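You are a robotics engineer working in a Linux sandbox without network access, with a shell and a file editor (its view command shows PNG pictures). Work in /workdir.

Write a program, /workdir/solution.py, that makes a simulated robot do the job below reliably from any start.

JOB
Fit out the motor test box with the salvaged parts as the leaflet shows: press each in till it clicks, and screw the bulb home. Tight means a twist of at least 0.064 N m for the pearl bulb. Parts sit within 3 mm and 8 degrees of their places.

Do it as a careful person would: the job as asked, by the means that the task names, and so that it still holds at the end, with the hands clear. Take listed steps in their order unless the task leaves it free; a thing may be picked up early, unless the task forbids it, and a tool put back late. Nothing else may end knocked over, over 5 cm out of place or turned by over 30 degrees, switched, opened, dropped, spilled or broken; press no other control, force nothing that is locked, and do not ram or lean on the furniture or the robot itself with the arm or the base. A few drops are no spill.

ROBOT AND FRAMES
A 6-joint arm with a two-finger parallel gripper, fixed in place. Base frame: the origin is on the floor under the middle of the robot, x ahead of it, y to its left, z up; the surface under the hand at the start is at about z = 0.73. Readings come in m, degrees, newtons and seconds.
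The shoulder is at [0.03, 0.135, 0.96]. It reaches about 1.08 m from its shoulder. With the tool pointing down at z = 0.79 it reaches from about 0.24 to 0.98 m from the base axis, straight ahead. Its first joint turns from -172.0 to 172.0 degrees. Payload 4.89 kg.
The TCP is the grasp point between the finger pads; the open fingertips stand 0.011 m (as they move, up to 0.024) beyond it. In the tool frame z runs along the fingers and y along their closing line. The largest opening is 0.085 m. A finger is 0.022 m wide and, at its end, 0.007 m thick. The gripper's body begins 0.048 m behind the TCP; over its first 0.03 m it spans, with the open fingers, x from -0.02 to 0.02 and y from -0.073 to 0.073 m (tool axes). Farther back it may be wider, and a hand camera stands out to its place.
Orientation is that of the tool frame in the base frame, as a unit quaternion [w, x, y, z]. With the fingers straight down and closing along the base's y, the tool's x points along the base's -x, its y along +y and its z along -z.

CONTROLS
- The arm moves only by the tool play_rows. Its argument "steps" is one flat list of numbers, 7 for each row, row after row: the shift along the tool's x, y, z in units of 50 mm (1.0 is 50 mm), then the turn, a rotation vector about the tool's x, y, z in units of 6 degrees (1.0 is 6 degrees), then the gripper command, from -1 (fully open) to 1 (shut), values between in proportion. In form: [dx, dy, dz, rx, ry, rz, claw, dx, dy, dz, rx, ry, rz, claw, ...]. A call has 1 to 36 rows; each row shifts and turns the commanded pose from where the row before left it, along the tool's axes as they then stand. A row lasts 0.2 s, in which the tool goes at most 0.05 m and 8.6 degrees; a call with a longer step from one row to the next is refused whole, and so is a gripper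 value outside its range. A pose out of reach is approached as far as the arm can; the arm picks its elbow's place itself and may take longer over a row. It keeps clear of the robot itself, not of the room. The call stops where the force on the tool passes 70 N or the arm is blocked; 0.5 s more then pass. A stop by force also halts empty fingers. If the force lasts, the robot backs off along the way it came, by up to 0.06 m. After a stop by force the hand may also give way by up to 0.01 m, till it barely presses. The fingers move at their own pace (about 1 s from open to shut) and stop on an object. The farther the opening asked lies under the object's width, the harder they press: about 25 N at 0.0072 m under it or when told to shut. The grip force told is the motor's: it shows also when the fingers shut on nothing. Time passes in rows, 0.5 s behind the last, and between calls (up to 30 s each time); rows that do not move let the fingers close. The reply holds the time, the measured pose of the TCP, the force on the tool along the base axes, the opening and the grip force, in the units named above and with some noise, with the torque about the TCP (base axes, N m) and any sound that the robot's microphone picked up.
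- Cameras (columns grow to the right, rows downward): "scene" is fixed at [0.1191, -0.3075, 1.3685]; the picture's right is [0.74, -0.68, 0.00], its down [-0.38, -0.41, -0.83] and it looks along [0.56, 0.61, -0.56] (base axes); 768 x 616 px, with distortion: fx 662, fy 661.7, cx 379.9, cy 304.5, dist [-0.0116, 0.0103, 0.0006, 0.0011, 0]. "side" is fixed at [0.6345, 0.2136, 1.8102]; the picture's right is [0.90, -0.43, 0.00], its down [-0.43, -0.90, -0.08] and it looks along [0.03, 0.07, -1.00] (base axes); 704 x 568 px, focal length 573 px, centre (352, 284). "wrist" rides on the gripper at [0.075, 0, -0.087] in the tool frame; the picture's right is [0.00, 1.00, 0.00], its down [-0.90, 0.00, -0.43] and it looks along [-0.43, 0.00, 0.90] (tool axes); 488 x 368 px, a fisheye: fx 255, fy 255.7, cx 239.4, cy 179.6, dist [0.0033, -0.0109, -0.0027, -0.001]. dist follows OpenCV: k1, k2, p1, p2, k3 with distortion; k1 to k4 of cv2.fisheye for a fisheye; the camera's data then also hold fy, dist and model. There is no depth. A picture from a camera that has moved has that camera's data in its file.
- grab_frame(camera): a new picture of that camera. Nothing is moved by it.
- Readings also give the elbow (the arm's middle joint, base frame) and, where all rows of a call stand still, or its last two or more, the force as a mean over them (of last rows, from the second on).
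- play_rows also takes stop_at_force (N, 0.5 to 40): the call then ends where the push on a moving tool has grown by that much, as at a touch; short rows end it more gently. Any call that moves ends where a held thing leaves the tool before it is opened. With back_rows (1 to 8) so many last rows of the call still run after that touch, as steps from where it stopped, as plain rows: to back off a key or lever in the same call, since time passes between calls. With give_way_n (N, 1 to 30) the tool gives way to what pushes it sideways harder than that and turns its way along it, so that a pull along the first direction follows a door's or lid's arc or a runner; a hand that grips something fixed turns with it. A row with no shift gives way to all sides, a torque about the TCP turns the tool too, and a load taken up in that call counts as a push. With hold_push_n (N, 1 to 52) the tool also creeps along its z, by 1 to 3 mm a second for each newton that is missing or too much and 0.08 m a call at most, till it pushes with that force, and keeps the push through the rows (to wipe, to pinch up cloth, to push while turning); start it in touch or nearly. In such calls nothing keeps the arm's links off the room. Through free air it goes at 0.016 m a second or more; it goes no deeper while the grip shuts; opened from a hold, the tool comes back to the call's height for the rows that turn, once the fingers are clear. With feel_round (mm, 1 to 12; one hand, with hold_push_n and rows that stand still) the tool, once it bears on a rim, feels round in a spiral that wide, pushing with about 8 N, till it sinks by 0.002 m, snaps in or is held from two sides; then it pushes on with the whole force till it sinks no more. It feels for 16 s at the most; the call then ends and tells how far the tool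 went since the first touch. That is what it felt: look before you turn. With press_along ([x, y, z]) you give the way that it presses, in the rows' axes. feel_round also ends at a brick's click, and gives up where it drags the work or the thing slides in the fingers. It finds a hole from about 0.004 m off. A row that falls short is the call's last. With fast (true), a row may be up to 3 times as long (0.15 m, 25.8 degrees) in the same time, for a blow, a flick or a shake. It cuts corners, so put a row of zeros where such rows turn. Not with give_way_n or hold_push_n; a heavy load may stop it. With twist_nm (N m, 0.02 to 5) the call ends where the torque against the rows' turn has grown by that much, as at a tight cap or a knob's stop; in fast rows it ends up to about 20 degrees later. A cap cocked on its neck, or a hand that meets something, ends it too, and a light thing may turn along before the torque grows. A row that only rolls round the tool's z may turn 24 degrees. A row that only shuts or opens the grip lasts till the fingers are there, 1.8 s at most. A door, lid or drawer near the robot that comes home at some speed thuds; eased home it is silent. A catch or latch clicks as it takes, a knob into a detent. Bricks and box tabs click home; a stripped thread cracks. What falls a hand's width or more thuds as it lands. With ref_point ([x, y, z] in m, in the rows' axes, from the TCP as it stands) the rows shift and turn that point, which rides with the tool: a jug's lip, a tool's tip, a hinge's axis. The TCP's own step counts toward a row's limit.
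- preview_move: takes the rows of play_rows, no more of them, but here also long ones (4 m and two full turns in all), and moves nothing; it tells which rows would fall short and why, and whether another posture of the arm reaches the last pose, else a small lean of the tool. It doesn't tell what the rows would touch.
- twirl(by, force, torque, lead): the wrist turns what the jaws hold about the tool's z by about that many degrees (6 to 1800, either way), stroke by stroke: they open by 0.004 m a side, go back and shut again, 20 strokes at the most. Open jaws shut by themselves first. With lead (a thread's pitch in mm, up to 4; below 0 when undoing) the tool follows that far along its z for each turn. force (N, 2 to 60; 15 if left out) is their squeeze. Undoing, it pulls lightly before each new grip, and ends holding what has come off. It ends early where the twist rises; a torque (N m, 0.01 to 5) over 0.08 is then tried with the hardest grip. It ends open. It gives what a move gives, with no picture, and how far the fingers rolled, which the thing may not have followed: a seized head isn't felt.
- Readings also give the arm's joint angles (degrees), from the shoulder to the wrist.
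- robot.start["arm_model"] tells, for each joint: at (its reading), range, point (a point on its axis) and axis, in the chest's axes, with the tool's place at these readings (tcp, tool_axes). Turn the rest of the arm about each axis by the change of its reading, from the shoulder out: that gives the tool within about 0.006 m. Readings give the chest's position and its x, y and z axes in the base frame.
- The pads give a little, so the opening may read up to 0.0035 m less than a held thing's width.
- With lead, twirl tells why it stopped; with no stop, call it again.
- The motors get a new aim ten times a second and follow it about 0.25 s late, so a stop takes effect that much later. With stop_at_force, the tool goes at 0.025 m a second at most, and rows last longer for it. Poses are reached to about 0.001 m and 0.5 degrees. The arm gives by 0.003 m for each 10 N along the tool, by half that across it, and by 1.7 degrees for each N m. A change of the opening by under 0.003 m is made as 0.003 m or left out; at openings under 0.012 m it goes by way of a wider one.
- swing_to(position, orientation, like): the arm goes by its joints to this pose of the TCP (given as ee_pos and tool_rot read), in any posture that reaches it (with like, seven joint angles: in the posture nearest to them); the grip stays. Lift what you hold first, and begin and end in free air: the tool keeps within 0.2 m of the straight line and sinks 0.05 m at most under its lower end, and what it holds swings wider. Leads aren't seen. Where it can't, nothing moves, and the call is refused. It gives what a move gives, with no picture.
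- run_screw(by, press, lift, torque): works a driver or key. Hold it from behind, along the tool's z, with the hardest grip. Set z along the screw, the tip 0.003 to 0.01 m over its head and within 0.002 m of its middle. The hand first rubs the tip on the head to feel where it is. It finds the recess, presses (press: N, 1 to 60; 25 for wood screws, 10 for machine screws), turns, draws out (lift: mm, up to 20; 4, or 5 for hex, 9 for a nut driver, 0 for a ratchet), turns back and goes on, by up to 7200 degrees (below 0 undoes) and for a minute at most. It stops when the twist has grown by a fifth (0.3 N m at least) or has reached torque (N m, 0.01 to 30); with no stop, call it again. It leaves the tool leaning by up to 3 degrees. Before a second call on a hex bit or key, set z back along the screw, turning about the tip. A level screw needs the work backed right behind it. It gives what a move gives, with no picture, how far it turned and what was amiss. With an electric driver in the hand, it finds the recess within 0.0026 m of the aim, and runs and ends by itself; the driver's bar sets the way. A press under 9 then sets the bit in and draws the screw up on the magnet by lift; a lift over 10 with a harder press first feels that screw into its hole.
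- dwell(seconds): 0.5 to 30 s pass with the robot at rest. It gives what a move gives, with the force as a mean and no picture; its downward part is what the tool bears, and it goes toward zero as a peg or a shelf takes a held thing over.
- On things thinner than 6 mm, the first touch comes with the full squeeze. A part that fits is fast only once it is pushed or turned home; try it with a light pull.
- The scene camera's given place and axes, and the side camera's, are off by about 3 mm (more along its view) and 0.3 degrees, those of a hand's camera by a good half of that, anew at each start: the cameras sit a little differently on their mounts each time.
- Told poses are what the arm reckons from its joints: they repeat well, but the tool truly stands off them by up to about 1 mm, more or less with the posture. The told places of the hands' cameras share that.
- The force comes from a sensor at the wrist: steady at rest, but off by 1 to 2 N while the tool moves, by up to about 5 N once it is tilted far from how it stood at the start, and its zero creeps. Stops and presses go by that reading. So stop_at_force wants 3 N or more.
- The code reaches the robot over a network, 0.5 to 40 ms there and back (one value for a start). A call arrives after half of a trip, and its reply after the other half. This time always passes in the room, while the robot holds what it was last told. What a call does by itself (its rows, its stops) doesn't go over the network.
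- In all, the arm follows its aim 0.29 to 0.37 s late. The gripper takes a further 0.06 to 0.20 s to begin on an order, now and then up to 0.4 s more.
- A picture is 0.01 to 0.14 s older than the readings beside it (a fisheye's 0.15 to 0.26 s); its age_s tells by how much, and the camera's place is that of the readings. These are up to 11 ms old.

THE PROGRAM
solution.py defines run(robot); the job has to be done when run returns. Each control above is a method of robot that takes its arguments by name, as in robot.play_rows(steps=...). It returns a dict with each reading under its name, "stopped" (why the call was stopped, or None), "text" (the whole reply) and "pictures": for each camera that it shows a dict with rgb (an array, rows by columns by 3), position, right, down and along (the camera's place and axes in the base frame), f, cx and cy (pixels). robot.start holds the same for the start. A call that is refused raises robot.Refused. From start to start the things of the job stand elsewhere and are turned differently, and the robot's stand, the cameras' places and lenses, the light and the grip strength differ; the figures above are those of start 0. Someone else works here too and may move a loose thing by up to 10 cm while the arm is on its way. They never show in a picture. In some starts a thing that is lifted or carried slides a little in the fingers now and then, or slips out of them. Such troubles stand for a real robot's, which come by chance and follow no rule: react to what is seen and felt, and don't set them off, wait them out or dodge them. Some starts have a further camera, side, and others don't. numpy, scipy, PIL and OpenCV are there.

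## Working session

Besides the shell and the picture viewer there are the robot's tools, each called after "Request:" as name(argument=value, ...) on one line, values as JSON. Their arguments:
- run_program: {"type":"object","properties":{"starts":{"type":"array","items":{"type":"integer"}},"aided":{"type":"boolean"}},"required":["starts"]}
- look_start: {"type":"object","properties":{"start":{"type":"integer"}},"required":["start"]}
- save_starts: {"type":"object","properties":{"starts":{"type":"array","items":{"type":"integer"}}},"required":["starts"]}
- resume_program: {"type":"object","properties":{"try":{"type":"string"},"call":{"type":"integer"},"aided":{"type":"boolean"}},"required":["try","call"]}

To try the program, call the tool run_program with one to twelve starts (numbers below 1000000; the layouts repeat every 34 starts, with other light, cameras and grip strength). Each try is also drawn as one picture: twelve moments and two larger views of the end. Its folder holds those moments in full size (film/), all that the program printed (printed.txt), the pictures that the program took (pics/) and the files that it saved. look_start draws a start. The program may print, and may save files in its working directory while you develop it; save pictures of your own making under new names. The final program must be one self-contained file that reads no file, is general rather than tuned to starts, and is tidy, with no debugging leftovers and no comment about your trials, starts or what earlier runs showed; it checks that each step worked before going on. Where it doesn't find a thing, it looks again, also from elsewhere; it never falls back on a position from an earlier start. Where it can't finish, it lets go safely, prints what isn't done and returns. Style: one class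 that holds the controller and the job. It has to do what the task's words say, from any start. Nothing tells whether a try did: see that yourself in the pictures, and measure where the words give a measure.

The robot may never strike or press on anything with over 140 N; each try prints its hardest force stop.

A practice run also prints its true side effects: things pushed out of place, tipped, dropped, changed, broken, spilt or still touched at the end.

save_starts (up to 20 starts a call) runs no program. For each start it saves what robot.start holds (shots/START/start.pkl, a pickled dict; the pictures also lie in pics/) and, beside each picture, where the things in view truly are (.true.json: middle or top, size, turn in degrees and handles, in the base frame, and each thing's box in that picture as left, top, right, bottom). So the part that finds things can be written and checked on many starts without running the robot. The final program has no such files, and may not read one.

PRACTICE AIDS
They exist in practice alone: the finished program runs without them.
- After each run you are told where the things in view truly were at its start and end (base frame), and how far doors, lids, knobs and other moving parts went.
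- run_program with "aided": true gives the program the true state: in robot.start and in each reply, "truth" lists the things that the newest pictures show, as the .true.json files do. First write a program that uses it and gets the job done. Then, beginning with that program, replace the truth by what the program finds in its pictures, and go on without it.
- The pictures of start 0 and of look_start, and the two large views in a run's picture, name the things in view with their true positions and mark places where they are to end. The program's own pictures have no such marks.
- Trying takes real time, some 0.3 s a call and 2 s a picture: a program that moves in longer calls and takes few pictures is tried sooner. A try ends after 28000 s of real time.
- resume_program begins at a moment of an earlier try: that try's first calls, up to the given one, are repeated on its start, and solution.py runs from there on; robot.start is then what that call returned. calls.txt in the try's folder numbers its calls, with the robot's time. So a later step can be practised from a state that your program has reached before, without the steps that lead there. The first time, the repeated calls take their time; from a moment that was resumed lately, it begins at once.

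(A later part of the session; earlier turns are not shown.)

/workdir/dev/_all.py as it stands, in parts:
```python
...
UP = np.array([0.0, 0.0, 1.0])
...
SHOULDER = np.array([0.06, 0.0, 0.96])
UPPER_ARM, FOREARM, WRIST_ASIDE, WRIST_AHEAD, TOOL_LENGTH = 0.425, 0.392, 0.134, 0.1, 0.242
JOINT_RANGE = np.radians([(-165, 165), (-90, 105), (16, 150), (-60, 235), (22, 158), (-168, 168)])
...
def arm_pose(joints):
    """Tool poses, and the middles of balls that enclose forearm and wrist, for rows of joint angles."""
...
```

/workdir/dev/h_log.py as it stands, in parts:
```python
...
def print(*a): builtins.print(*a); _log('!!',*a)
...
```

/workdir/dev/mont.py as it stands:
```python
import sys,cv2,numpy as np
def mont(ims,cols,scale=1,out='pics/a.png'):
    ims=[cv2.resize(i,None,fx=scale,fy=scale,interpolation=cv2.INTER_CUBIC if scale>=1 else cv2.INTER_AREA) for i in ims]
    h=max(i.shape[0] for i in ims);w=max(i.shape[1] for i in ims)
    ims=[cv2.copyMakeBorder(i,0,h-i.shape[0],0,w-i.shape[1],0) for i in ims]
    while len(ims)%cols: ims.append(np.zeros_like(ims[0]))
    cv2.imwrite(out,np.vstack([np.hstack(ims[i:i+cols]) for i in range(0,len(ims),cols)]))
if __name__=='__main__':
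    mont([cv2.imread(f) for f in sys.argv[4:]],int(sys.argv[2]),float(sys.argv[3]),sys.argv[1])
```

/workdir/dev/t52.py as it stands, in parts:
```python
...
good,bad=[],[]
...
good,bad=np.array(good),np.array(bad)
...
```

```bash
cd /workdir && cat src/70_control.py
```

```text
# ---------------------------------------------------------------- controller and job

FEEL_FORCE, PRESS_FORCE = 8, 28
ENTERED, STANDS_ALONE = 0.0035, 0.0055
LIGHT_SQUEEZE = 0.006
THREAD_PITCH = 3.6
SNUG_TWIST, TIGHT_TWIST = 0.075, 0.15
WORK_AREA = [(0.1, 0.17), (0.1, 0.36), (-0.13, 0.33), (-0.13, 0.11), (-0.13, -0.11), (-0.13, -0.33),
             (0.1, -0.36), (0.1, -0.17), (0.1, 0)]
OUTSKIRTS = [(0, -0.42), *((-0.27, y) for y in (-0.4, -0.25, -0.1, 0.05, 0.2, 0.35, 0.5)), (-0.1, 0.5), (0.1, 0.5)]


class BoxFitter:
    """Drives the robot and does the job. A step that does not work out raises RuntimeError."""

    def __init__(self, robot):
        self.robot = robot
        self.mount = CAMERA_MOUNT
        self.box = self.board = self.leaflet = self.held = None
        self.parts = [SimpleNamespace(name=name, kind=kind, socket=socket, pose=None, done=False, tried=[], misses=0)
                      for name, kind in KINDS.items() for socket in socket_poses(name)]
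        self.views, self.hand_masks = [], {}
        self.claw, self.troubles = -1.0, 0
        self.box_in_doubt = self.clicked = False
        self.read(robot.start)
        self.aim = self.tool

    # ------------------------------------------------------------ moving

    def read(self, reply):
        self.tool = frame(reply["ee_pos"])
        self.tool[:3, :3] = Rotation.from_quat(np.roll(reply["tool_rot"], -1)).as_matrix()
        self.opening, self.force, self.torque = reply["opening"], reply["ft_force"], reply["ft_torque"]
        self.clicked |= "snap" in str(reply.get("heard"))
        return reply

    def is_at(self, pose, slack=1.0):
        return length(self.tool[:3, 3] - pose[:3, 3]) < 0.0013 * slack and angle_between(self.tool, pose) < slack

    def play(self, poses, **options):
        """Run the tool through the poses, a row for each; returns why it stopped early, or None."""
        for first in range(0, len(poses), 36):
            steps = []
            for pose in poses[first:first + 36]:
                step, self.aim = inverse(self.aim) @ pose, pose
                steps += [*(step[:3, 3] / 0.05).tolist(), *(turn_of(step) / 6).tolist(), self.claw]
            stopped = self.read(self.robot.play_rows(steps=steps, **options))["stopped"]
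            if stopped:
                break
        drift = inverse(self.aim) @ self.tool
        share = 0.25 if self.is_at(self.aim) and not stopped else 1
        self.aim = self.aim @ frame(share * drift[:3, 3], share * turn_of(drift))
        return stopped

    def slide(self, goal, shift=0.02, **options):
        """Move in a straight line."""
        return self.play([*straight(self.aim, goal, shift), goal], **options)

    def approach(self, goal, force):
        """Move gently in a straight line, stopping at a touch; tells whether the tool got there."""
        if not self.slide(goal, stop_at_force=force) and not self.is_at(goal, 2):
            self.slide(goal, stop_at_force=force)
        return self.is_at(goal, 2)

    def travel(self, goal):
        """Move to the goal by a way that keeps clear of everything known."""
        load = None if self.held is None else carry(self.held.grip, self.held.kind.points)
        stations = route(self.aim, goal, self.opening, self.obstacles(self.held), load)
        if stations is None:
            raise RuntimeError("there is no free way")
        poses = [self.aim]
        for station in stations:
            poses += [*by_joints(poses[-1], station), station]
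        stopped = self.play(poses[1:] + [goal])
        if not stopped and not self.is_at(goal):
            stopped = self.slide(goal, stop_at_force=10)
        if self.held:
            self.check_hold()
        if stopped or not self.is_at(goal, 3):
            raise RuntimeError(f"the arm did not arrive ({stopped})")

    def set_opening(self, opening):
        self.claw = float(np.clip(1 - 2 * opening / FULL_OPENING, -1, 1))
        self.play([self.aim])

    def shape_hand(self, opening):
        """Change the opening of the empty hand, high enough for the fingers to touch nothing."""
        if abs(opening - self.opening) < 0.001:
            return
        choices = np.array([raised(self.aim, self.aim[2, 3] + rise) for rise in np.arange(0, 0.15, 0.02)])
        room = np.min([clearance(choices, between, self.obstacles() + [PART_LAYER], limit=0.01)
                       for between in np.linspace(self.opening, opening, 5)], 0)
        lowest = (room > room.max() - 0.001).argmax()
        if lowest:
            self.travel(choices[lowest])
        self.set_opening(opening)

    def obstacles(self, *apart):
        """All known solids, apart from those of the given parts."""
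        solids = placed(self.board, BOARD_SOLIDS) + placed(self.box, BOX_SOLIDS) + placed(self.leaflet, LEAFLET_SOLIDS)
        for part in self.parts:
            if part.pose is not None and not any(part is other for other in apart):
                solids += placed(part.pose, part.kind.bulk)
        return solids

    # ------------------------------------------------------------ looking

    def look(self):
        """Take a picture with the hand camera and keep it."""
        picture = self.robot.grab_frame(camera="wrist")["pictures"]["wrist"]
        lens, opening = lens_of(picture), round(self.opening / MM)
        if opening not in self.hand_masks:
            rays = fisheye_rays(lens)
            hand = cast(hand_solids(opening)[:13], self.mount[:3, 3], rays @ self.mount[:3, :3].T)[1]
            hidden = grow(hand >= 0, 2) | grow(hand >= 2, 5) | (rays[..., 2] < np.cos(0.96))
            self.hand_masks[opening] = 1 - hidden.astype(np.float32)
        view = SimpleNamespace(rgb=picture["rgb"], lens=lens, tool=self.tool,
                               pose=self.tool @ self.mount, clear=self.hand_masks[opening])
        view.balance = white_balance(view, self.obstacles(self.held))
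        self.views.append(view)
        return view

    def look_from(self, tool):
        """Look from the nearest free pose above the given one or nearer to the robot."""
        choices = np.array([raised(tool, tool[2, 3] + rise, inward)
                            for inward, rise in product((0, 0.02, 0.05, 0.1), (0, 0.03, 0.06))])
        free = reachable(choices) & (clearance(choices, self.opening, self.obstacles()) > 0.025)
        if free.any():
            self.travel(choices[free.argmax()])
            self.look()

    def look_at(self, points, screens, low=False):
        """Look at points past the screens, from close by and from another side than before.

        Only a low look takes the hand down among the parts.
        """
        target = points.mean(0)
        tools = viewpoints(target)
        tools = tools[reachable(tools)]
        eyes = (tools @ self.mount)[:, :3, 3]
        apart = np.ones(len(tools))
        for view in self.views:
            apart = np.minimum(apart, length(unit(eyes - target) - unit(view.pose[:3, 3] - target)) / 0.85)
        worth = share_in_sight(points, eyes, screens) * (0.1 + apart) * (0.15 / length(eyes - target)) ** 0.6
        order = np.argsort(-worth / (1 + 0.08 * travel_time(self.aim, tools)))
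        order = order[worth[order] > 0.05]
        solids = self.obstacles() + [Solid(frame(target), np.full(3, 0.03), "ball")]
        for first in range(0, len(order), 60):
            batch = tools[order[first:first + 60]]
            free = (clearance(batch, self.opening, solids) > 0.014) & (low | (headroom(batch, self.opening) > 0))
            if free.any():
                self.travel(batch[free.argmax()])
                self.look()
                return

    def look_at_box(self):
        self.views = []
        for yaw, lean, y, far in ((0, 0, 0, 0.3), (-80, 22, -0.06, 0.22), (0, -20, 0, 0.22), (80, 22, 0.06, 0.22)):
            spot = carry(CAMERA_MOUNT, np.array([(0, -0.1 * far, far)]))[0]
            self.look_from(self.box @ frame((-0.01, y, SOCKET_TOP * MM), (0, 0, yaw))
                           @ about("y", lean) @ DOWN @ frame(-spot))

    def sweep(self, places):
        """Look down on the table from places over the board's frame."""
        for x, y in places:
            self.look_from(self.board @ frame((x, y, 0.2)) @ DOWN)

    def measure_box(self, mount_stiffness):
        """Take over the box's pose and the camera's mount that fit the views, if any do."""
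        screens = [solid for part in self.parts if part.pose is not None for solid in placed(part.pose, part.kind.body)]
        for reach, view in product((0.02, 0.12), self.views[:3]):
            _, box = search_box(view, self.box, reach, np.arange(-300 * reach, 300 * reach + 1, 2), 0.003)
            _, box = search_box(view, box, 0.006, np.arange(-2, 2.1, 0.5), 0.0015)
            box, mount, misfit = calibrate(self.views, box, self.mount, mount_stiffness, screens)
            if misfit < 0.5 and len(self.views) > 2:
                break
        else:
            return False
        self.box, self.mount, self.hand_masks = box, mount, {}
        for view in self.views:
            view.pose = view.tool @ mount
        for part in self.parts:
            part.pose = box @ part.socket if part.done else part.pose
        return True

    def find_box(self):
        """Find box and leaflet from afar, then measure them, and the camera's mount, from close by."""
        pictures = self.robot.start["pictures"]
        for swing in (0, -25, 50):
            if swing:
                self.slide(about("z", swing) @ self.aim, ROW_SHIFT)
                pictures = {name: self.robot.grab_frame(camera=name)["pictures"][name] for name in pictures}
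            views = [fixed_view(picture) for picture in pictures.values()]
            found = [search_box(view, frame((0.55, 0.15, TABLE_HEIGHT)), 0.7, np.arange(-180, 180, 6), 0.006)
                     for view in views]
            best = np.argmax([quality for quality, _ in found])
            quality, self.box = search_box(views[best], found[best][1], 0.02, np.arange(-4, 5), 0.003)
            if quality > 0.65:
                self.board = self.box
                self.leaflet = search_leaflet(views, self.box @ frame((0.2, 0, 0)), (7, 25, 5), 0.01)
                self.look_at_box()
                if self.measure_box(1):
                    break
        else:
            raise RuntimeError("the test box was not found")
        self.board = self.box
        self.sweep(WORK_AREA)
        self.measure_box(1)
        self.board = self.box
        for reach, step in (((6, 6, 4), 0.004), ((4, 4, 4), 0.001)):
            self.leaflet = search_leaflet(self.views, self.leaflet, reach, step)
```

```bash
cd /workdir && cat src/80_job.py
```

```text
    def spot_missing(self, least_quality):
        """Search the views for the parts whose places are not known."""
        missing = [part for part in self.parts if part.pose is None]
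        for name, fit in survey([part.name for part in missing], self.views, self.board, self.obstacles()):
            if fit.quality > least_quality:
                next(part for part in missing if part.name == name and part.pose is None).pose = fit.pose

    def measure(self, part):
        """Look at a part from several sides and fit its pose; None if it is not near its last place."""
        kind, solids, pose, fit = part.kind, self.obstacles(part), part.pose, None
        self.views = []
        for count in range(1, 8):
            if fit and fit.quality > GOOD_FIT:
                self.look_at(carry(pose, kind.telltales), solids + placed(pose, kind.body), low=True)
            else:
                self.look_at(middle_of(kind, pose) + lattice((-0.01, 0.01), (-0.01, 0.01), [0]), solids)
            if count < 3 or len(self.views) < 2:
                continue
            fit = locate(kind, self.views, middle_of(kind, pose), solids, pose, 40)
            if not fit or fit.quality < POOR_FIT:
                return None
            for stand in self.board @ holder_poses(part.name):
                if kind.round and length(fit.pose[:3, 3] - stand[:3, 3]) < 0.003 and tilt_of(fit.pose) < 4:
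                    fit.pose, fit.lead = shifted(stand, fit.pose[:3, 3] - stand[:3, 3]), np.inf
            pose = fit.pose
            if fit.quality > SURE_FIT and (fit.lead > SURE_LEAD or self.in_socket(part, pose)):
                break
        return fit if fit and fit.quality > GOOD_FIT else None

    def neighbours(self, part, pose, reach):
        """The other parts that are thought to lie within reach of a part in this pose, nearest first."""
        def apart(other):
            return length(middle_of(other.kind, other.pose) - middle_of(part.kind, pose))

        others = [other for other in self.parts if other is not part and other.pose is not None]
        return sorted((other for other in others if apart(other) < reach), key=apart)

    def guesses(self, part):
        """Poses in which a part may lie, or None where a search has shown none: where it was last, near there,
        in the work area, round about it, and at last wherever its colour shows."""
        yield part.pose
        if self.views:
            self.spot_missing(GOOD_FIT)
            yield part.pose
        self.look_at_box()
        overview = self.views
        for places, least_quality in ((WORK_AREA, GOOD_FIT), (OUTSKIRTS, POOR_FIT)):
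            self.views = overview
            self.sweep(places)
            self.spot_missing(least_quality)
            yield part.pose
        points, votes = colour_votes(overview, self.board, self.obstacles())
        for middle in blobs(points, votes[part.kind.colour]):
            yield frame(middle - part.kind.middle)

    def inspect(self, part):
        """Find out how a part lies now, searching for it if it has gone; tells whether its turn is certain."""
        self.shape_hand(FULL_OPENING)
        for guess in self.guesses(part):
            part.pose = guess
            fit = None if guess is None else self.measure(part)
            doubles = self.neighbours(part, fit.pose, 0.011) if fit else []
            if fit and not any(other.done for other in doubles):
                for other in doubles:
                    other.pose = None
                part.pose = fit.pose
                return fit.lead > SURE_LEAD
            part.pose = None
        self.views = []
        raise LookupError("it was not found")

    def lies_there(self, part):
        """Check with one picture that a part is where it is thought to be."""
        fit = glance(part.kind, self.look(), part.pose, self.obstacles(part))
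        return fit.quality > POOR_FIT and fit.shift < 0.003

    def in_socket(self, part, pose):
        """Whether a part in this pose stands in its socket, home or not."""
        offset = inverse(self.box @ part.socket) @ pose
        return length(offset[:2, 3]) < 0.006 and -0.009 < offset[2, 3] < 0.009 and tilt_of(offset) < 15

    # ------------------------------------------------------------ handling

    def roomy_opening(self, tool, width, solids):
        """The widest opening, up to a comfortable one, with which the fingers pass in and out at a pose."""
        openings = np.minimum(width + FINGER_PLAY + np.array([0.014, 0.01, 0.006, 0.003, 0]), FULL_OPENING)
        way = np.array([above(tool, height) for height in (0, 0.01, 0.02, HOVER)])
        room = np.array([clearance(way, opening, solids, limit=0.003).min() for opening in openings])
        return openings[(room > room.max() - 0.0007).argmax()]

    def pick_up(self, part, move):
        grasp = move.source.pose @ move.grasp
        part.tried += [grasp, move.target.pose @ move.grasp]
        part.misses += 1
        self.shape_hand(self.roomy_opening(grasp, move.width, self.obstacles(part)))
        self.travel(above(grasp, HOVER))
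        if not self.lies_there(part):
            raise RuntimeError("it has moved")
        if not self.approach(grasp, 6):
            raise RuntimeError("the fingers met something")
        part.grip = inverse(self.tool) @ move.source.pose
        self.set_opening(move.width - LIGHT_SQUEEZE if part.kind.screws else 0)
        if abs(self.opening - move.width) > 0.003:
            self.set_opening(max(self.opening, move.width) + FINGER_PLAY)
            raise RuntimeError("the fingers did not get hold of it")
        self.held, part.width = part, self.opening
        self.lift()
        part.misses = 0

    def lift(self):
        """Lift the held part; if it is caught by a pin, twist it free round that pin."""
        start, solids = self.aim, self.obstacles(self.held)
        pins = carry(start @ self.held.grip, np.vstack([skin(solid, 0.002) for solid in self.held.kind.pins]))
        caught = pins[gaps(pins, solids).argmin()]
        away = 0.002 * unit((pins.mean(0) - caught) * (1, 1, 0))
        twisted = frame(caught + away) @ about("z", [-20, 20]) @ shifted(start, -caught)
        for pose in (*twisted[clearance(twisted, self.opening, solids) > -0.002], start):
            if not self.slide(shifted(self.aim, HOVER * UP), stop_at_force=15):
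                return
            self.check_hold()
            self.box_in_doubt = True
            self.slide(start)
            self.slide(pose, stop_at_force=15)
        self.let_go()
        raise RuntimeError("it did not come up freely")

    def check_hold(self):
        if self.opening < self.held.width - 0.003:
            self.play([self.aim] * 5)
        if self.opening < max(self.held.width - 0.003 if self.held.kind.screws else 0, 0.0008):
            self.held.pose, self.held, self.views = None, None, []
            raise RuntimeError("it slipped out of the fingers")

    def check_grip(self, least_slide):
        """Look how the held part sits between the fingers, and take a slide into account; returns the way it slid."""
        self.check_hold()
        part, view = self.held, self.look()
        fit = glance_in_hand(part.kind, view, self.tool @ part.grip, self.opening, self.obstacles(part))
        if fit.quality < HELD_FIT or abs(self.opening - part.width) > 0.003:
            raise RuntimeError("it has turned between the fingers")
        slid = (fit.pose - self.tool @ part.grip)[:3, 3]
        if fit.shift > least_slide:
            part.grip = inverse(self.tool) @ fit.pose
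        return slid

    def tool_for(self, pose, height=0.0):
        """The tool pose that puts the held part at a height over a pose."""
        return shifted(pose, height * UP) @ inverse(self.held.grip)

    def let_go(self):
        part, self.held = self.held, None
        part.pose = self.tool @ part.grip
        self.set_opening(self.roomy_opening(self.aim, max(self.opening, part.width), self.obstacles(part)))
        self.slide(above(self.aim, HOVER))

    def lay_down(self, pose):
        self.travel(self.tool_for(pose, HOVER))
        self.slide(self.tool_for(pose, -0.001), 0.004, stop_at_force=4)
        self.check_hold()
        self.let_go()

    def put_aside(self):
        """Set the held part down on the table, lying if the grip allows it."""
        kind, solids = self.held.kind, self.obstacles(self.held)
        rests = np.vstack([resting_poses(kind, 15), [frame()]])
        poses = (frame(free_spots(self.board, solids))[:, None, None] @ about("z", np.arange(0, 360, 30))[:, None]
                 @ rests).reshape(-1, 4, 4)
        tools = self.tool_for(poses)
        room = clearance(tools, self.opening + FINGER_PLAY, solids, limit=0.001) * 1000
        self.lay_down(poses[np.argmax(99 * reachable(tools) + room - tools[:, 2, 2] - poses[:, 2, 2])])

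    def push(self, force, **options):
        """Press straight down."""
        self.play([self.aim] * 10, hold_push_n=force, press_along=(-self.aim[2, :3]).tolist(), **options)

    def twist_about(self, pose):
        """The torque on the hand about the vertical through a pose."""
        return (self.torque + np.cross(self.tool[:3, 3] - pose[:3, 3], self.force))[2]

    def depth_in(self, pose):
        """How deep the held part's pins stand in their socket."""
        offset = (self.tool @ self.held.grip)[:3, 3] - pose[:3, 3]
        if length(offset[:2]) > 0.008 or offset[2] < -0.003:
            raise RuntimeError("it has turned between the fingers")
        return PIN_LENGTH - offset[2]

    def press_onto(self, pose, force, **options):
        """Set the held part's pins on the socket and press; returns how the socket twists the part."""
        self.slide(self.tool_for(pose, PIN_LENGTH + 0.01), stop_at_force=15)
        free = self.twist_about(pose)
        self.slide(self.tool_for(pose, PIN_LENGTH + 0.001), stop_at_force=5)
        self.check_hold()
        self.push(force, **options)
        return self.twist_about(pose) - free

    def feel_turn(self, pose):
        """Dab the held part on its socket and turn it as the lead-in twists it; tells whether its pins dropped in."""
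        step = 0
        for _ in range(4):
            twist = self.press_onto(pose, FEEL_FORCE)
            if self.depth_in(pose) > ENTERED or abs(twist) < 0.035:
                break
            step = -step / 2 if step * twist < 0 else 4 * np.sign(twist)
            self.held.grip = self.held.grip @ about("z", -step)
        return self.depth_in(pose) > ENTERED

    def feel_across(self, pose, slid):
        """Dab the held part on its socket, making up for more or less of a slide; tells whether its pins dropped in."""
        across = unit(np.cross(self.aim[:3, 1], UP))
        for aside in np.copysign(MM, -slid @ across) * np.array([0, 3, -3, 5.5]):
            self.press_onto(shifted(pose, aside * across), FEEL_FORCE)
            if self.depth_in(pose) > ENTERED:
                return True
        return False

    def plug_in(self, pose):
        """Press the held part into its socket."""
        part = self.held
        self.travel(self.tool_for(pose, HOVER))
        slid = self.check_grip(0.003)
        self.box_in_doubt, self.clicked = True, False
        for reach, by_turning in ((3, part.kind.round), (3, True), (5, False)):
            if self.feel_turn(pose) if by_turning else self.feel_across(pose, slid):
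                self.push(PRESS_FORCE)
            else:
                self.press_onto(pose, PRESS_FORCE, feel_round=reach)
            stands = self.clicked or self.depth_in(pose) > STANDS_ALONE
            if not self.clicked:
                slid = self.check_grip(0.001)
            if self.clicked or (stands and self.depth_in(pose) > STANDS_ALONE):
                self.let_go()
                part.pose = pose
                part.done = self.clicked and self.lies_there(part)
                self.box_in_doubt = not part.done
                return
        raise RuntimeError("it did not go into its socket")

    def straight_over(self, part, height, opening):
        """The pose, fingers down, with the most room at a height on the axis of a part's socket."""
        tools = self.box @ part.socket @ frame(height * UP) @ about("z", np.arange(0, 360, 15)) @ DOWN
        room = clearance(tools, opening, self.obstacles(part), limit=0.008) * reachable(tools)
        return tools[np.argmax(room / MM - np.abs(arm_joints(tools)[:, 5]))]

    def press_home(self, part):
        """Press a part that stands in its socket home with the fingertips."""
        self.shape_hand(0)
        seated = self.straight_over(part, part.kind.points[:, 2].max() + tip_reach(0), 0)
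        self.travel(shifted(seated, HOVER * UP))
        self.clicked = False
        self.slide(seated, 0.004, stop_at_force=4)
        self.slide(shifted(seated, -0.01 * UP), 0.001, stop_at_force=PRESS_FORCE)
        home = self.clicked or abs(self.tool[2, 3] - seated[2, 3]) < 0.0015
        self.slide(shifted(self.aim, HOVER * UP))
        self.shape_hand(FULL_OPENING)
        part.pose = self.box @ part.socket
        part.done = home and self.lies_there(part)

    def set_bulb(self, pose):
        """Stand the held bulb in its socket."""
        self.travel(self.tool_for(pose, HOVER))
        self.check_grip(0.003)
        self.slide(self.tool_for(pose, 0.025))
        self.slide(self.tool_for(pose, -0.002), 0.004, stop_at_force=4)
        if not self.in_socket(self.held, self.tool @ self.held.grip):
            self.push(6, feel_round=4)
        self.check_hold()
        if not self.in_socket(self.held, self.tool @ self.held.grip):
            self.box_in_doubt = True
            raise RuntimeError("it did not go into its socket")
        self.let_go()

    def tighten(self, width):
        """Turn the bulb on in small steps; tells whether the twist at the wrist has shown it to be tight."""
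        free = self.torque[2]
        self.set_opening(width - LIGHT_SQUEEZE)
        for _ in range(80):
            self.play([self.aim @ about("z", 0.5)])
            if self.torque[2] - free > TIGHT_TWIST:
                return True
        return False

    def screw_home(self, part):
        """Turn the bulb that stands in its socket until it is tight."""
        globe, start = part.kind.body[0], self.box @ part.socket
        width = 2 * globe.half[0]
        self.shape_hand(width + 0.014)
        equator = (part.pose @ globe.pose)[2, 3] - start[2, 3]
        grasp = self.straight_over(part, equator - 0.008 + tip_reach(width), self.opening)
        self.travel(shifted(grasp, HOVER * UP))
        if not self.approach(grasp, 6):
            raise RuntimeError("the fingers met something")
        self.read(self.robot.twirl(by=1440, force=15, torque=SNUG_TWIST, lead=THREAD_PITCH))
        self.aim = self.tool
        left_over = part.pose[2, 3] - start[2, 3] + THREAD_LENGTH - (grasp[2, 3] - self.tool[2, 3])
        tight = self.tighten(width)
        self.set_opening(width + 0.024)
        self.slide(shifted(self.aim, HOVER * UP))
        part.pose = shifted(start, -THREAD_LENGTH * UP)
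        part.done = tight and left_over < 0.0025 and self.lies_there(part)

    # ------------------------------------------------------------ the job

    def plan(self, part, direct, without=()):
        return plan_move(part.name, part.pose, self.box @ part.socket, self.board, self.obstacles(part, *without),
                         direct, part.tried)

    def nudge(self, part):
        """Move a part that the fingers cannot get round to a roomier place, with the shut fingertips."""
        part.misses = 0
        stroke = plan_nudge(part.kind, part.pose, self.obstacles(part), part.tried)
        if stroke is None:
            raise RuntimeError("the fingers cannot get at it")
        part.tried.append(shifted(stroke.start, stroke.by))
        self.shape_hand(0)
        self.travel(shifted(stroke.start, HOVER * UP))
        self.slide(stroke.start, 0.004, stop_at_force=3)
        pressing = {"hold_push_n": 5} if stroke.drags else {}
        self.slide(shifted(self.aim, stroke.by), 0.0015, stop_at_force=8, **pressing)
        self.slide(shifted(self.aim, HOVER * UP), 0.004)
        part.pose = shifted(part.pose, stroke.by / 2)

    def clear_way(self, part):
        """Make room for the fingers round a part: lay aside a loose part that is in their way, or else nudge it."""
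        others = [other for other in self.neighbours(part, part.pose, 0.15) if not other.done][:3]
        culprits = (other for count, other in enumerate(others, 1) if self.plan(part, False, others[:count]))
        if culprit := next(culprits, None):
            self.inspect(culprit)
            if culprit.misses < 2 and (move := self.plan(culprit, False)):
                self.pick_up(culprit, move)
                self.lay_down(move.target.pose)
                return
        if part.pose is not None:
            self.nudge(part)

    def advance(self, part):
        """Take one step with a part: to a better place, into its socket, or home."""
        if self.box_in_doubt:
            self.shape_hand(FULL_OPENING)
            self.look_at_box()
            self.measure_box(100)
            self.box_in_doubt = False
        certain = self.inspect(part)
        if self.in_socket(part, part.pose):
            (self.screw_home if part.kind.screws else self.press_home)(part)
        elif part.misses > 2:
            self.nudge(part)
        elif move := self.plan(part, certain):
            self.pick_up(part, move)
            put = self.lay_down if move.target.role == "table" else self.set_bulb if part.kind.screws else self.plug_in
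            put(move.target.pose)
        else:
            self.clear_way(part)

    def recover(self):
        """Get the hand clear and empty; a part that cannot be put aside is set down where it is."""
        self.aim = self.tool
        stuck = self.slide(raised(self.aim, min(self.aim[2, 3] + HOVER, TABLE_HEIGHT + 0.2)), stop_at_force=15)
        if not self.held:
            return
        self.check_hold()
        if stuck or self.troubles > 2:
            self.slide(shifted(self.aim, (TABLE_HEIGHT - self.aim[2, 3]) * UP), 0.004, stop_at_force=4)
            self.let_go()
        else:
            self.put_aside()

    def attempt(self, title, step, *arguments):
        """Take a step, after clearing up what the last one left; returns what went wrong, or None."""
        try:
            if self.troubles:
                self.recover()
            self.troubles = 0
            step(*arguments)
        except (RuntimeError, LookupError, ValueError, cv2.error, self.robot.Refused) as trouble:
            print(f"{title}: {trouble}")
            self.troubles += 1
            return trouble
        return None

    def succeeds(self, title, step, tries):
        return any(self.attempt(title, step) is None for _ in range(tries))

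    def fit(self, part):
        """Keep at a part until it is home or patience runs out."""
        patience = 14
        while patience > 0 and not part.done:
            trouble = self.attempt(part.name, self.advance, part)
            patience -= 5 if isinstance(trouble, LookupError) else 1

    def withdraw(self):
        """Leave the hand empty and high over the table."""
        self.travel(raised(self.aim, TABLE_HEIGHT + 0.25, 0.05))

    def run(self):
        if self.succeeds("test box", self.find_box, 2):
            self.attempt("parts", self.spot_missing, POOR_FIT)
            for part in self.parts:
                self.fit(part)
            self.succeeds("arm", self.withdraw, 4)
        left = [part.name for part in self.parts if not part.done]
        print("Not done: " + ", ".join(left) if left else "All parts are home and the bulb is tight.")


def run(robot):
    cv2.setNumThreads(1)
    BoxFitter(robot).run()
```

```bash
cd /workdir && export OMP_NUM_THREADS=1 OPENBLAS_NUM_THREADS=1 && cat dev/load.py && cat > dev/t53.py <<'E'
from load import *
from t52 import good,bad,D
import collections,re
print(len(good),len(bad))
print(collections.Counter((re.findall(r'\(row \d+: ([^;]*);',r)+[r[:40]])[0] for _,r in D))
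lo,hi=JOINT_RANGE.T
inr=lambda J:((J>lo)&(J<hi)).all(1)
print(inr(good).sum(),inr(bad).sum())
def pts(J):
    tool,b=arm_pose(J)
    pan,lift,bend,pitch,swing,roll=J.T[...,None]
    out=np.hstack([np.cos(pan),np.sin(pan),0*pan]); aside=np.cross(UP,out)
    elbow=SHOULDER+UPPER_ARM*(np.sin(lift)*out+np.cos(lift)*UP)
    end=elbow+FOREARM*(np.sin(lift+bend)*out+np.cos(lift+bend)*UP)
    link=np.cos(pitch-lift-bend)*out+np.sin(pitch-lift-bend)*UP
    wrist=end+WRIST_ASIDE*aside+WRIST_AHEAD*link
    return end,end+WRIST_ASIDE*aside,wrist,tool[:,:3,3]
np.set_printoptions(precision=2,suppress=True,linewidth=200)
B=bad[inr(bad)]
P=pts(B)
o=np.argsort(B[:,2])
for i in o[::3]:
    print(np.degrees(B[i]).round(),*[p[i] for p in P])
E
PYTHONPATH=dev python3 dev/t53.py
```

```text
import glob,sys,os,pickle,json,time
sys.path.insert(0,'/workdir/dev')
_src=''.join(open(f).read() for f in sorted(glob.glob('/workdir/src/*.py')))
open('/workdir/dev/_all.py','w').write(_src)
import _all as S
from _all import *
from mont import mont
np.set_printoptions(precision=4,suppress=True,linewidth=200)
cv2.setNumThreads(1)
def start(s): return pickle.load(open(f'/workdir/shots/{s}/start.pkl','rb'))
def truth0(s):
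    seen={}
    for c in ('scene','side','wrist'):
        for t in json.load(open(f'/workdir/shots/{s}/pics/000_{c}.true.json'))['things']: seen[(t['name'],tuple(t['centre']))]=t
    return list(seen.values())
def wire(im,view,solids,col=(255,255,0),k=1,off=(0,0)):
    for s in solids:
        if s.form=='box':
            c=lattice(*[[-1,1]]*3); segs=[np.linspace(a,b,12) for i,a in enumerate(c) for b in c[:i] if np.abs(a-b).sum()==2]
        else:
            a=np.linspace(0,2*np.pi,30); segs=[np.c_[np.cos(a),np.sin(a),0*a+z] for z in ((-1,1) if s.form=='rod' else (0,))]
        for g in segs:
            uv=(project(view.lens,view.pose,carry(s.pose,g*s.half))-off+.5)*k-.5
            cv2.polylines(im,[np.round(uv*8).astype(np.int32)],False,col,1,cv2.LINE_AA,3)
def big(rgb,k): return cv2.resize(np.ascontiguousarray(rgb[...,::-1]),None,fx=k,fy=k,interpolation=cv2.INTER_CUBIC)Traceback (most recent call last):
  File "/workdir/dev/t53.py", line 1, in <module>
    from load import *
  File "/workdir/dev/load.py", line 5, in <module>
    import _all as S
  File "/workdir/dev/_all.py", line 10, in <module>
    import cv2
ModuleNotFoundError: No module named 'cv2'
```

```bash
cd /workdir && export OMP_NUM_THREADS=1 OPENBLAS_NUM_THREADS=1 && python3 dev/t53.py
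```

```text
44556 274
Counter({'every row is in reach': 1926, "the arm would meet the robot's body": 274})
44556 274
[   2.   73.   32.   96.  148. -144.] [0.84 0.03 0.99] [0.84 0.17 0.99] [0.94 0.17 0.97] [ 0.93 -0.04  0.84]
[-27.  47.  89. 127. 148.  79.] [ 0.58 -0.26  0.97] [ 0.64 -0.14  0.97] [ 0.73 -0.18  0.96] [ 0.62 -0.36  0.83]
[ 44.  43. 108. 186. 148.  48.] [0.41 0.33 0.93] [0.31 0.43 0.93] [0.37 0.48 0.98] [0.57 0.38 0.88]
[-111.   27.  119.  107.   53.  -97.] [-0.09 -0.39  1.01] [ 0.04 -0.43  1.01] [ 0.01 -0.51  0.95] [ 0.19 -0.45  0.8 ]
[  62.   31.  124.  145.  146. -114.] [0.24 0.34 0.97] [0.12 0.4  0.97] [0.17 0.49 0.95] [0.33 0.37 0.82]
[ 42. -19. 125. 108. 106. -73.] [0.24 0.16 1.25] [0.15 0.26 1.25] [0.22 0.33 1.26] [0.27 0.28 1.03]
[ 47. -18. 126. 111.  98. -61.] [0.23 0.18 1.24] [0.13 0.27 1.24] [0.2  0.34 1.25] [0.23 0.33 1.01]
[-109.   -6.  127.  135.   75.  -81.] [-0.03 -0.27  1.18] [ 0.09 -0.32  1.18] [ 0.06 -0.41  1.21] [ 0.1  -0.48  0.98]
[ 46. -18. 128. 112. 105.  38.] [0.23 0.17 1.23] [0.13 0.26 1.23] [0.2  0.34 1.24] [0.25 0.3  1.  ]
[ 48. -18. 128. 117.  94. -12.] [0.22 0.18 1.23] [0.12 0.27 1.23] [0.19 0.34 1.24] [0.22 0.35 1.  ]
[ 33. -25. 129. 106.  79.  44.] [0.23 0.11 1.25] [0.16 0.22 1.25] [0.24 0.28 1.26] [0.22 0.32 1.02]
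[-22. -49. 129.  51.  86.  49.] [ 0.12 -0.02  1.31] [0.17 0.1  1.31] [0.25 0.07 1.26] [0.15 0.13 1.05]
[ 38. -22. 129. 106.  92. -68.] [0.23 0.13 1.24] [0.15 0.24 1.24] [0.22 0.3  1.23] [0.22 0.29 0.99]
[-42. -53. 130.  51.  86. -74.] [ 0.09 -0.03  1.3 ] [0.18 0.07 1.3 ] [0.25 0.01 1.26] [0.18 0.1  1.04]
[-56. -38. 130.  57.  90. -74.] [ 0.13 -0.11  1.28] [ 0.25 -0.04  1.28] [ 0.29 -0.1   1.22] [0.21 0.02 1.02]
[-69. -55. 130.  51.  99.  37.] [ 0.07 -0.03  1.3 ] [0.2  0.02 1.3 ] [ 0.23 -0.07  1.26] [0.16 0.01 1.04]
[ 77.  43. 131. 182. 150.  41.] [0.13 0.32 0.88] [0.   0.35 0.88] [0.03 0.45 0.89] [0.23 0.42 0.77]
[ 52. -17. 131. 115. 103. -78.] [0.2  0.18 1.21] [0.1  0.27 1.21] [0.16 0.35 1.21] [0.2  0.32 0.97]
[-31. -57. 131.  62.  83.  87.] [ 0.08 -0.01  1.3 ] [0.14 0.11 1.3 ] [0.23 0.06 1.28] [0.2  0.1  1.04]
[-100.   20.  132.  106.   84. -145.] [ 0.   -0.33  1.02] [ 0.13 -0.35  1.02] [ 0.12 -0.42  0.95] [ 0.18 -0.26  0.78]
[-40. -54. 132.  53.  71. -46.] [ 0.09 -0.03  1.29] [0.18 0.08 1.29] [0.25 0.02 1.25] [0.23 0.14 1.04]
[ 72.   4. 132. 133. 147.  65.] [0.15 0.29 1.1 ] [0.02 0.33 1.1 ] [0.05 0.42 1.09] [0.25 0.35 0.96]
[  7.  -6. 133.  64.  78.  25.] [0.33 0.03 1.15] [0.31 0.17 1.15] [0.36 0.17 1.06] [0.14 0.2  0.95]
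[ 56. -17. 133. 124. 112.  43.] [0.19 0.19 1.19] [0.08 0.27 1.19] [0.13 0.35 1.21] [0.23 0.32 0.98]
[-30. -40. 133.  60.  71.  22.] [ 0.16 -0.06  1.26] [0.23 0.06 1.26] [0.3  0.02 1.21] [0.23 0.14 1.02]
[-46. -38. 133.  62.  80. -81.] [ 0.15 -0.09  1.26] [0.24 0.   1.26] [ 0.3  -0.06  1.2 ] [0.24 0.06 1.  ]
[-41. -42. 134.  61.  80. -65.] [ 0.14 -0.07  1.26] [0.23 0.03 1.26] [ 0.29 -0.02  1.21] [0.23 0.09 1.01]
[ 31.  -6. 134.  65.  75. -13.] [0.29 0.14 1.14] [0.22 0.25 1.14] [0.26 0.27 1.05] [0.04 0.22 0.95]
[-110.   -6.  134.   68.   80.   41.] [-0.03 -0.25  1.14] [ 0.1  -0.29  1.14] [ 0.08 -0.34  1.05] [ 0.19 -0.16  0.93]
[ 75.  20. 134. 146. 146.  43.] [0.14 0.3  1.01] [0.01 0.34 1.01] [0.04 0.43 0.99] [0.23 0.36 0.86]
[-71. -58. 135.  69.  83.  53.] [ 0.07 -0.02  1.28] [0.19 0.02 1.28] [ 0.23 -0.07  1.26] [ 0.24 -0.03  1.02]
[-55. -15. 135.  66.  88. 146.] [ 0.19 -0.19  1.18] [ 0.3  -0.11  1.18] [ 0.34 -0.16  1.1 ] [0.23 0.01 0.95]
[ 45. -18. 135.  98. 119.  10.] [0.21 0.15 1.19] [0.12 0.25 1.19] [0.19 0.31 1.15] [0.22 0.18 0.95]
[-33. -34. 135.  62.  78. -24.] [ 0.19 -0.08  1.23] [0.26 0.03 1.23] [ 0.32 -0.01  1.17] [0.22 0.11 0.99]
[-84. -41. 136.  68.  81.  -3.] [ 0.07 -0.11  1.25] [ 0.2  -0.1   1.25] [ 0.21 -0.19  1.2 ] [ 0.24 -0.07  0.99]
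[-111.   22.  136.  186.   82.  -59.] [-0.05 -0.29  0.99] [ 0.07 -0.34  0.99] [ 0.04 -0.42  1.04] [ 0.03 -0.53  0.83]
[-112.   22.  136.  182.   49.   93.] [-0.05 -0.28  0.99] [ 0.07 -0.33  0.99] [ 0.04 -0.42  1.03] [ 0.16 -0.55  0.86]
[-63. -24. 136.  72.  89.  36.] [ 0.15 -0.17  1.2 ] [ 0.27 -0.11  1.2 ] [ 0.3  -0.18  1.13] [ 0.23 -0.04  0.95]
[-34. -40. 137.  71.  80. -68.] [ 0.16 -0.06  1.24] [0.23 0.05 1.24] [ 0.3 -0.   1.2] [0.24 0.09 0.98]
[-68.  51. 137. 231.  46.  39.] [ 0.17 -0.26  0.84] [ 0.29 -0.21  0.84] [ 0.32 -0.27  0.91] [ 0.52 -0.32  0.78]
[-76. -59. 137.  73.  78.  66.] [ 0.06 -0.02  1.26] [0.19 0.02 1.26] [ 0.22 -0.08  1.25] [ 0.26 -0.05  1.02]
[-57. -14. 137.  67.  78. -78.] [ 0.18 -0.19  1.16] [ 0.29 -0.12  1.16] [ 0.33 -0.16  1.08] [0.26 0.03 0.94]
[-66. -58. 137.  70.  85. -32.] [ 0.07 -0.02  1.26] [0.19 0.03 1.26] [ 0.23 -0.06  1.24] [ 0.24 -0.01  1.  ]
[-107.   -0.  138.  137.   48.   41.] [-0.02 -0.25  1.1 ] [ 0.11 -0.29  1.1 ] [ 0.08 -0.39  1.1 ] [ 0.23 -0.43  0.92]
[-78.  50. 138. 228. 115.  81.] [ 0.11 -0.26  0.84] [ 0.25 -0.24  0.84] [ 0.26 -0.31  0.91] [ 0.19 -0.47  0.74]
[-110.  -14.  138.  125.   54.   84.] [-0.02 -0.21  1.15] [ 0.11 -0.25  1.15] [ 0.08 -0.35  1.16] [ 0.21 -0.4   0.96]
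[-107.   -9.  138.  115.   92.  -49.] [-0.01 -0.23  1.13] [ 0.12 -0.27  1.13] [ 0.09 -0.36  1.11] [ 0.1  -0.3   0.87]
[ 10. -15. 139.  80.  81.  62.] [0.27 0.04 1.15] [0.25 0.17 1.15] [0.32 0.18 1.08] [0.15 0.19 0.91]
[ 54. -17. 139. 128. 127. -94.] [0.18 0.17 1.16] [0.07 0.25 1.16] [0.13 0.33 1.17] [0.26 0.26 0.98]
[ 35. -22. 139.  80.  71. 141.] [0.21 0.11 1.18] [0.14 0.22 1.18] [0.2  0.26 1.12] [0.04 0.25 0.93]
[ 31. -29. 139. 123.  94.  67.] [0.2  0.08 1.2 ] [0.13 0.2  1.2 ] [0.21 0.25 1.22] [0.26 0.26 0.98]
[-109.    7.  140.  141.  103.  -66.] [-0.03 -0.25  1.06] [ 0.1  -0.3   1.06] [ 0.06 -0.39  1.05] [ 0.02 -0.35  0.81]
[-109.  -10.  140.  135.   57. -164.] [-0.01 -0.22  1.12] [ 0.11 -0.26  1.12] [ 0.08 -0.35  1.13] [ 0.2  -0.41  0.93]
[-109.   -1.  140.  134.   75.  -77.] [-0.02 -0.23  1.09] [ 0.11 -0.28  1.09] [ 0.08 -0.37  1.08] [ 0.14 -0.37  0.85]
[-64.  47. 141. 203.  39. -45.] [ 0.17 -0.23  0.86] [ 0.29 -0.18  0.86] [ 0.33 -0.26  0.89] [ 0.52 -0.22  0.74]
[-111.  -21.  141.  134.   80.   30.] [-0.01 -0.18  1.16] [ 0.12 -0.22  1.16] [ 0.08 -0.32  1.18] [ 0.1  -0.38  0.95]
[-88. -64. 141.  79.  87. 136.] [ 0.06 -0.    1.23] [0.19 0.01 1.23] [ 0.2  -0.09  1.24] [ 0.21 -0.1   1.  ]
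[-30. -38. 141.  79.  81. -69.] [ 0.16 -0.06  1.21] [0.23 0.06 1.21] [0.31 0.01 1.17] [0.24 0.09 0.95]
[  21.    1.  141.  154.  147. -121.] [0.29 0.09 1.07] [0.24 0.21 1.07] [0.33 0.25 1.09] [0.43 0.07 0.96]
[ 31. -29. 142.  81.  64.  12.] [0.19 0.08 1.18] [0.12 0.19 1.18] [0.2  0.24 1.13] [0.05 0.27 0.94]
[-26.  23. 142. 195. 151.  74.] [ 0.3  -0.12  0.97] [0.36 0.   0.97] [ 0.44 -0.04  1.02] [ 0.4  -0.25  0.92]
[-10. -65. 142.  77.  86. 155.] [0.06 0.   1.23] [0.08 0.13 1.23] [0.18 0.11 1.23] [0.18 0.13 0.99]
[-110.   17.  143.  218.   71.  -96.] [-0.03 -0.25  1.  ] [ 0.1  -0.29  1.  ] [ 0.08 -0.34  1.08] [ 0.09 -0.55  0.96]
[-74. -32. 143.  72.  67.  -4.] [ 0.1  -0.14  1.18] [ 0.23 -0.1   1.18] [ 0.25 -0.18  1.12] [ 0.3  -0.01  0.95]
[  49.    5.  143.  139.  150. -102.] [0.22 0.18 1.05] [0.12 0.27 1.05] [0.19 0.35 1.04] [0.33 0.19 0.91]
[-19. -36. 143.  61.  58. -59.] [ 0.18 -0.04  1.19] [0.22 0.09 1.19] [0.29 0.06 1.12] [0.19 0.23 0.97]
[ 49. -17. 143. 101.  84.  79.] [0.19 0.14 1.14] [0.09 0.23 1.14] [0.15 0.3  1.09] [0.06 0.24 0.88]
[-109.   -4.  144.  136.   41.   22.] [-0.01 -0.21  1.09] [ 0.11 -0.26  1.09] [ 0.08 -0.35  1.08] [ 0.26 -0.4   0.92]
[-100.  -37.  144.   80.   66.   52.] [ 0.04 -0.12  1.19] [ 0.17 -0.14  1.19] [ 0.16 -0.23  1.14] [ 0.27 -0.15  0.94]
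[-66. -79. 144.  51.  51. 144.] [0.04 0.06 1.21] [0.16 0.11 1.21] [0.2  0.02 1.18] [0.32 0.12 1.  ]
[-66. -10. 144.  87.  91. -65.] [ 0.14 -0.19  1.11] [ 0.27 -0.13  1.11] [ 0.29 -0.2   1.03] [ 0.22 -0.04  0.87]
[-110.   -6.  144.   96.   52. -161.] [-0.01 -0.2   1.09] [ 0.11 -0.25  1.09] [ 0.09 -0.32  1.02] [ 0.27 -0.25  0.88]
[  97.   -1.  145.  147.  148. -102.] [0.03 0.22 1.07] [-0.1   0.21  1.07] [-0.11  0.31  1.07] [0.09 0.34 0.95]
[-109.   17.  145.  136.   27.  -37.] [-0.02 -0.23  0.99] [ 0.1  -0.28  0.99] [ 0.07 -0.36  0.95] [ 0.29 -0.39  0.85]
[ -84.  -67.  145.   76.   63. -112.] [0.06 0.01 1.21] [0.19 0.02 1.21] [ 0.2  -0.08  1.21] [ 0.31 -0.06  0.99]
[  59.  -17.  145.  157.   68. -135.] [0.16 0.16 1.12] [0.04 0.23 1.12] [0.09 0.3  1.17] [0.06 0.44 0.97]
[-94. -57. 146.  78.  58.  16.] [ 0.06 -0.04  1.2 ] [ 0.19 -0.05  1.2 ] [ 0.19 -0.14  1.18] [ 0.32 -0.11  0.98]
[ -83.   -4.  146.   81.   62. -162.] [ 0.09 -0.21  1.07] [ 0.22 -0.19  1.07] [ 0.22 -0.24  0.99] [ 0.31 -0.04  0.88]
[-22. -24. 146.  78.  78. -28.] [ 0.21 -0.06  1.14] [0.26 0.06 1.14] [0.32 0.04 1.07] [0.19 0.15 0.9 ]
[ -59.   17.  146.  160.  148. -126.] [ 0.18 -0.2   0.99] [ 0.3  -0.13  0.99] [ 0.35 -0.22  0.98] [ 0.17 -0.32  0.85]
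[ -59.   49.  147.  218.  150. -127.] [ 0.17 -0.19  0.86] [ 0.29 -0.12  0.86] [ 0.33 -0.2   0.9 ] [ 0.18 -0.34  0.79]
[-106.    1.  147.   94.   84.  -98.] [-0.   -0.21  1.05] [ 0.13 -0.25  1.05] [ 0.11 -0.3   0.97] [ 0.19 -0.12  0.83]
[-40. -85. 147.  70.  67. 138.] [0.   0.05 1.18] [0.09 0.15 1.18] [0.16 0.09 1.2 ] [0.25 0.14 0.98]
[-114.  -53.  147.   89.   70. -104.] [ 0.04 -0.05  1.19] [ 0.16 -0.1   1.19] [ 0.12 -0.19  1.18] [ 0.2  -0.21  0.95]
[-114.  -20.  147.   87.   28. -148.] [-0.01 -0.15  1.12] [ 0.12 -0.21  1.12] [ 0.09 -0.27  1.06] [ 0.31 -0.29  0.97]
[ 20.  33. 148. 152. 154. -87.] [0.27 0.08 0.92] [0.23 0.2  0.92] [0.31 0.23 0.88] [0.34 0.01 0.78]
[-53. -65. 148.  73.  66. 102.] [ 0.06 -0.    1.19] [0.17 0.08 1.19] [ 0.23 -0.    1.17] [0.28 0.09 0.95]
[-107.   10.  148.  157.   76.   86.] [-0.   -0.21  1.02] [ 0.12 -0.25  1.02] [ 0.1  -0.35  1.01] [ 0.15 -0.36  0.78]
[ 34. -25. 148. 115. 120. -35.] [0.18 0.08 1.13] [0.11 0.2  1.13] [0.19 0.25 1.11] [0.23 0.13 0.91]
[-25. -35. 148.  85.  87.  22.] [ 0.16 -0.05  1.15] [0.22 0.07 1.15] [0.3  0.04 1.11] [0.2  0.1  0.89]
[-104.  -52.  149.   66.   51.   83.] [ 0.05 -0.05  1.17] [ 0.18 -0.08  1.17] [ 0.16 -0.17  1.12] [ 0.33 -0.11  0.96]
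[ 43.  53. 150. 227.  27.  68.] [0.2  0.13 0.85] [0.11 0.23 0.85] [0.17 0.29 0.9 ] [0.06 0.48 0.8 ]
```

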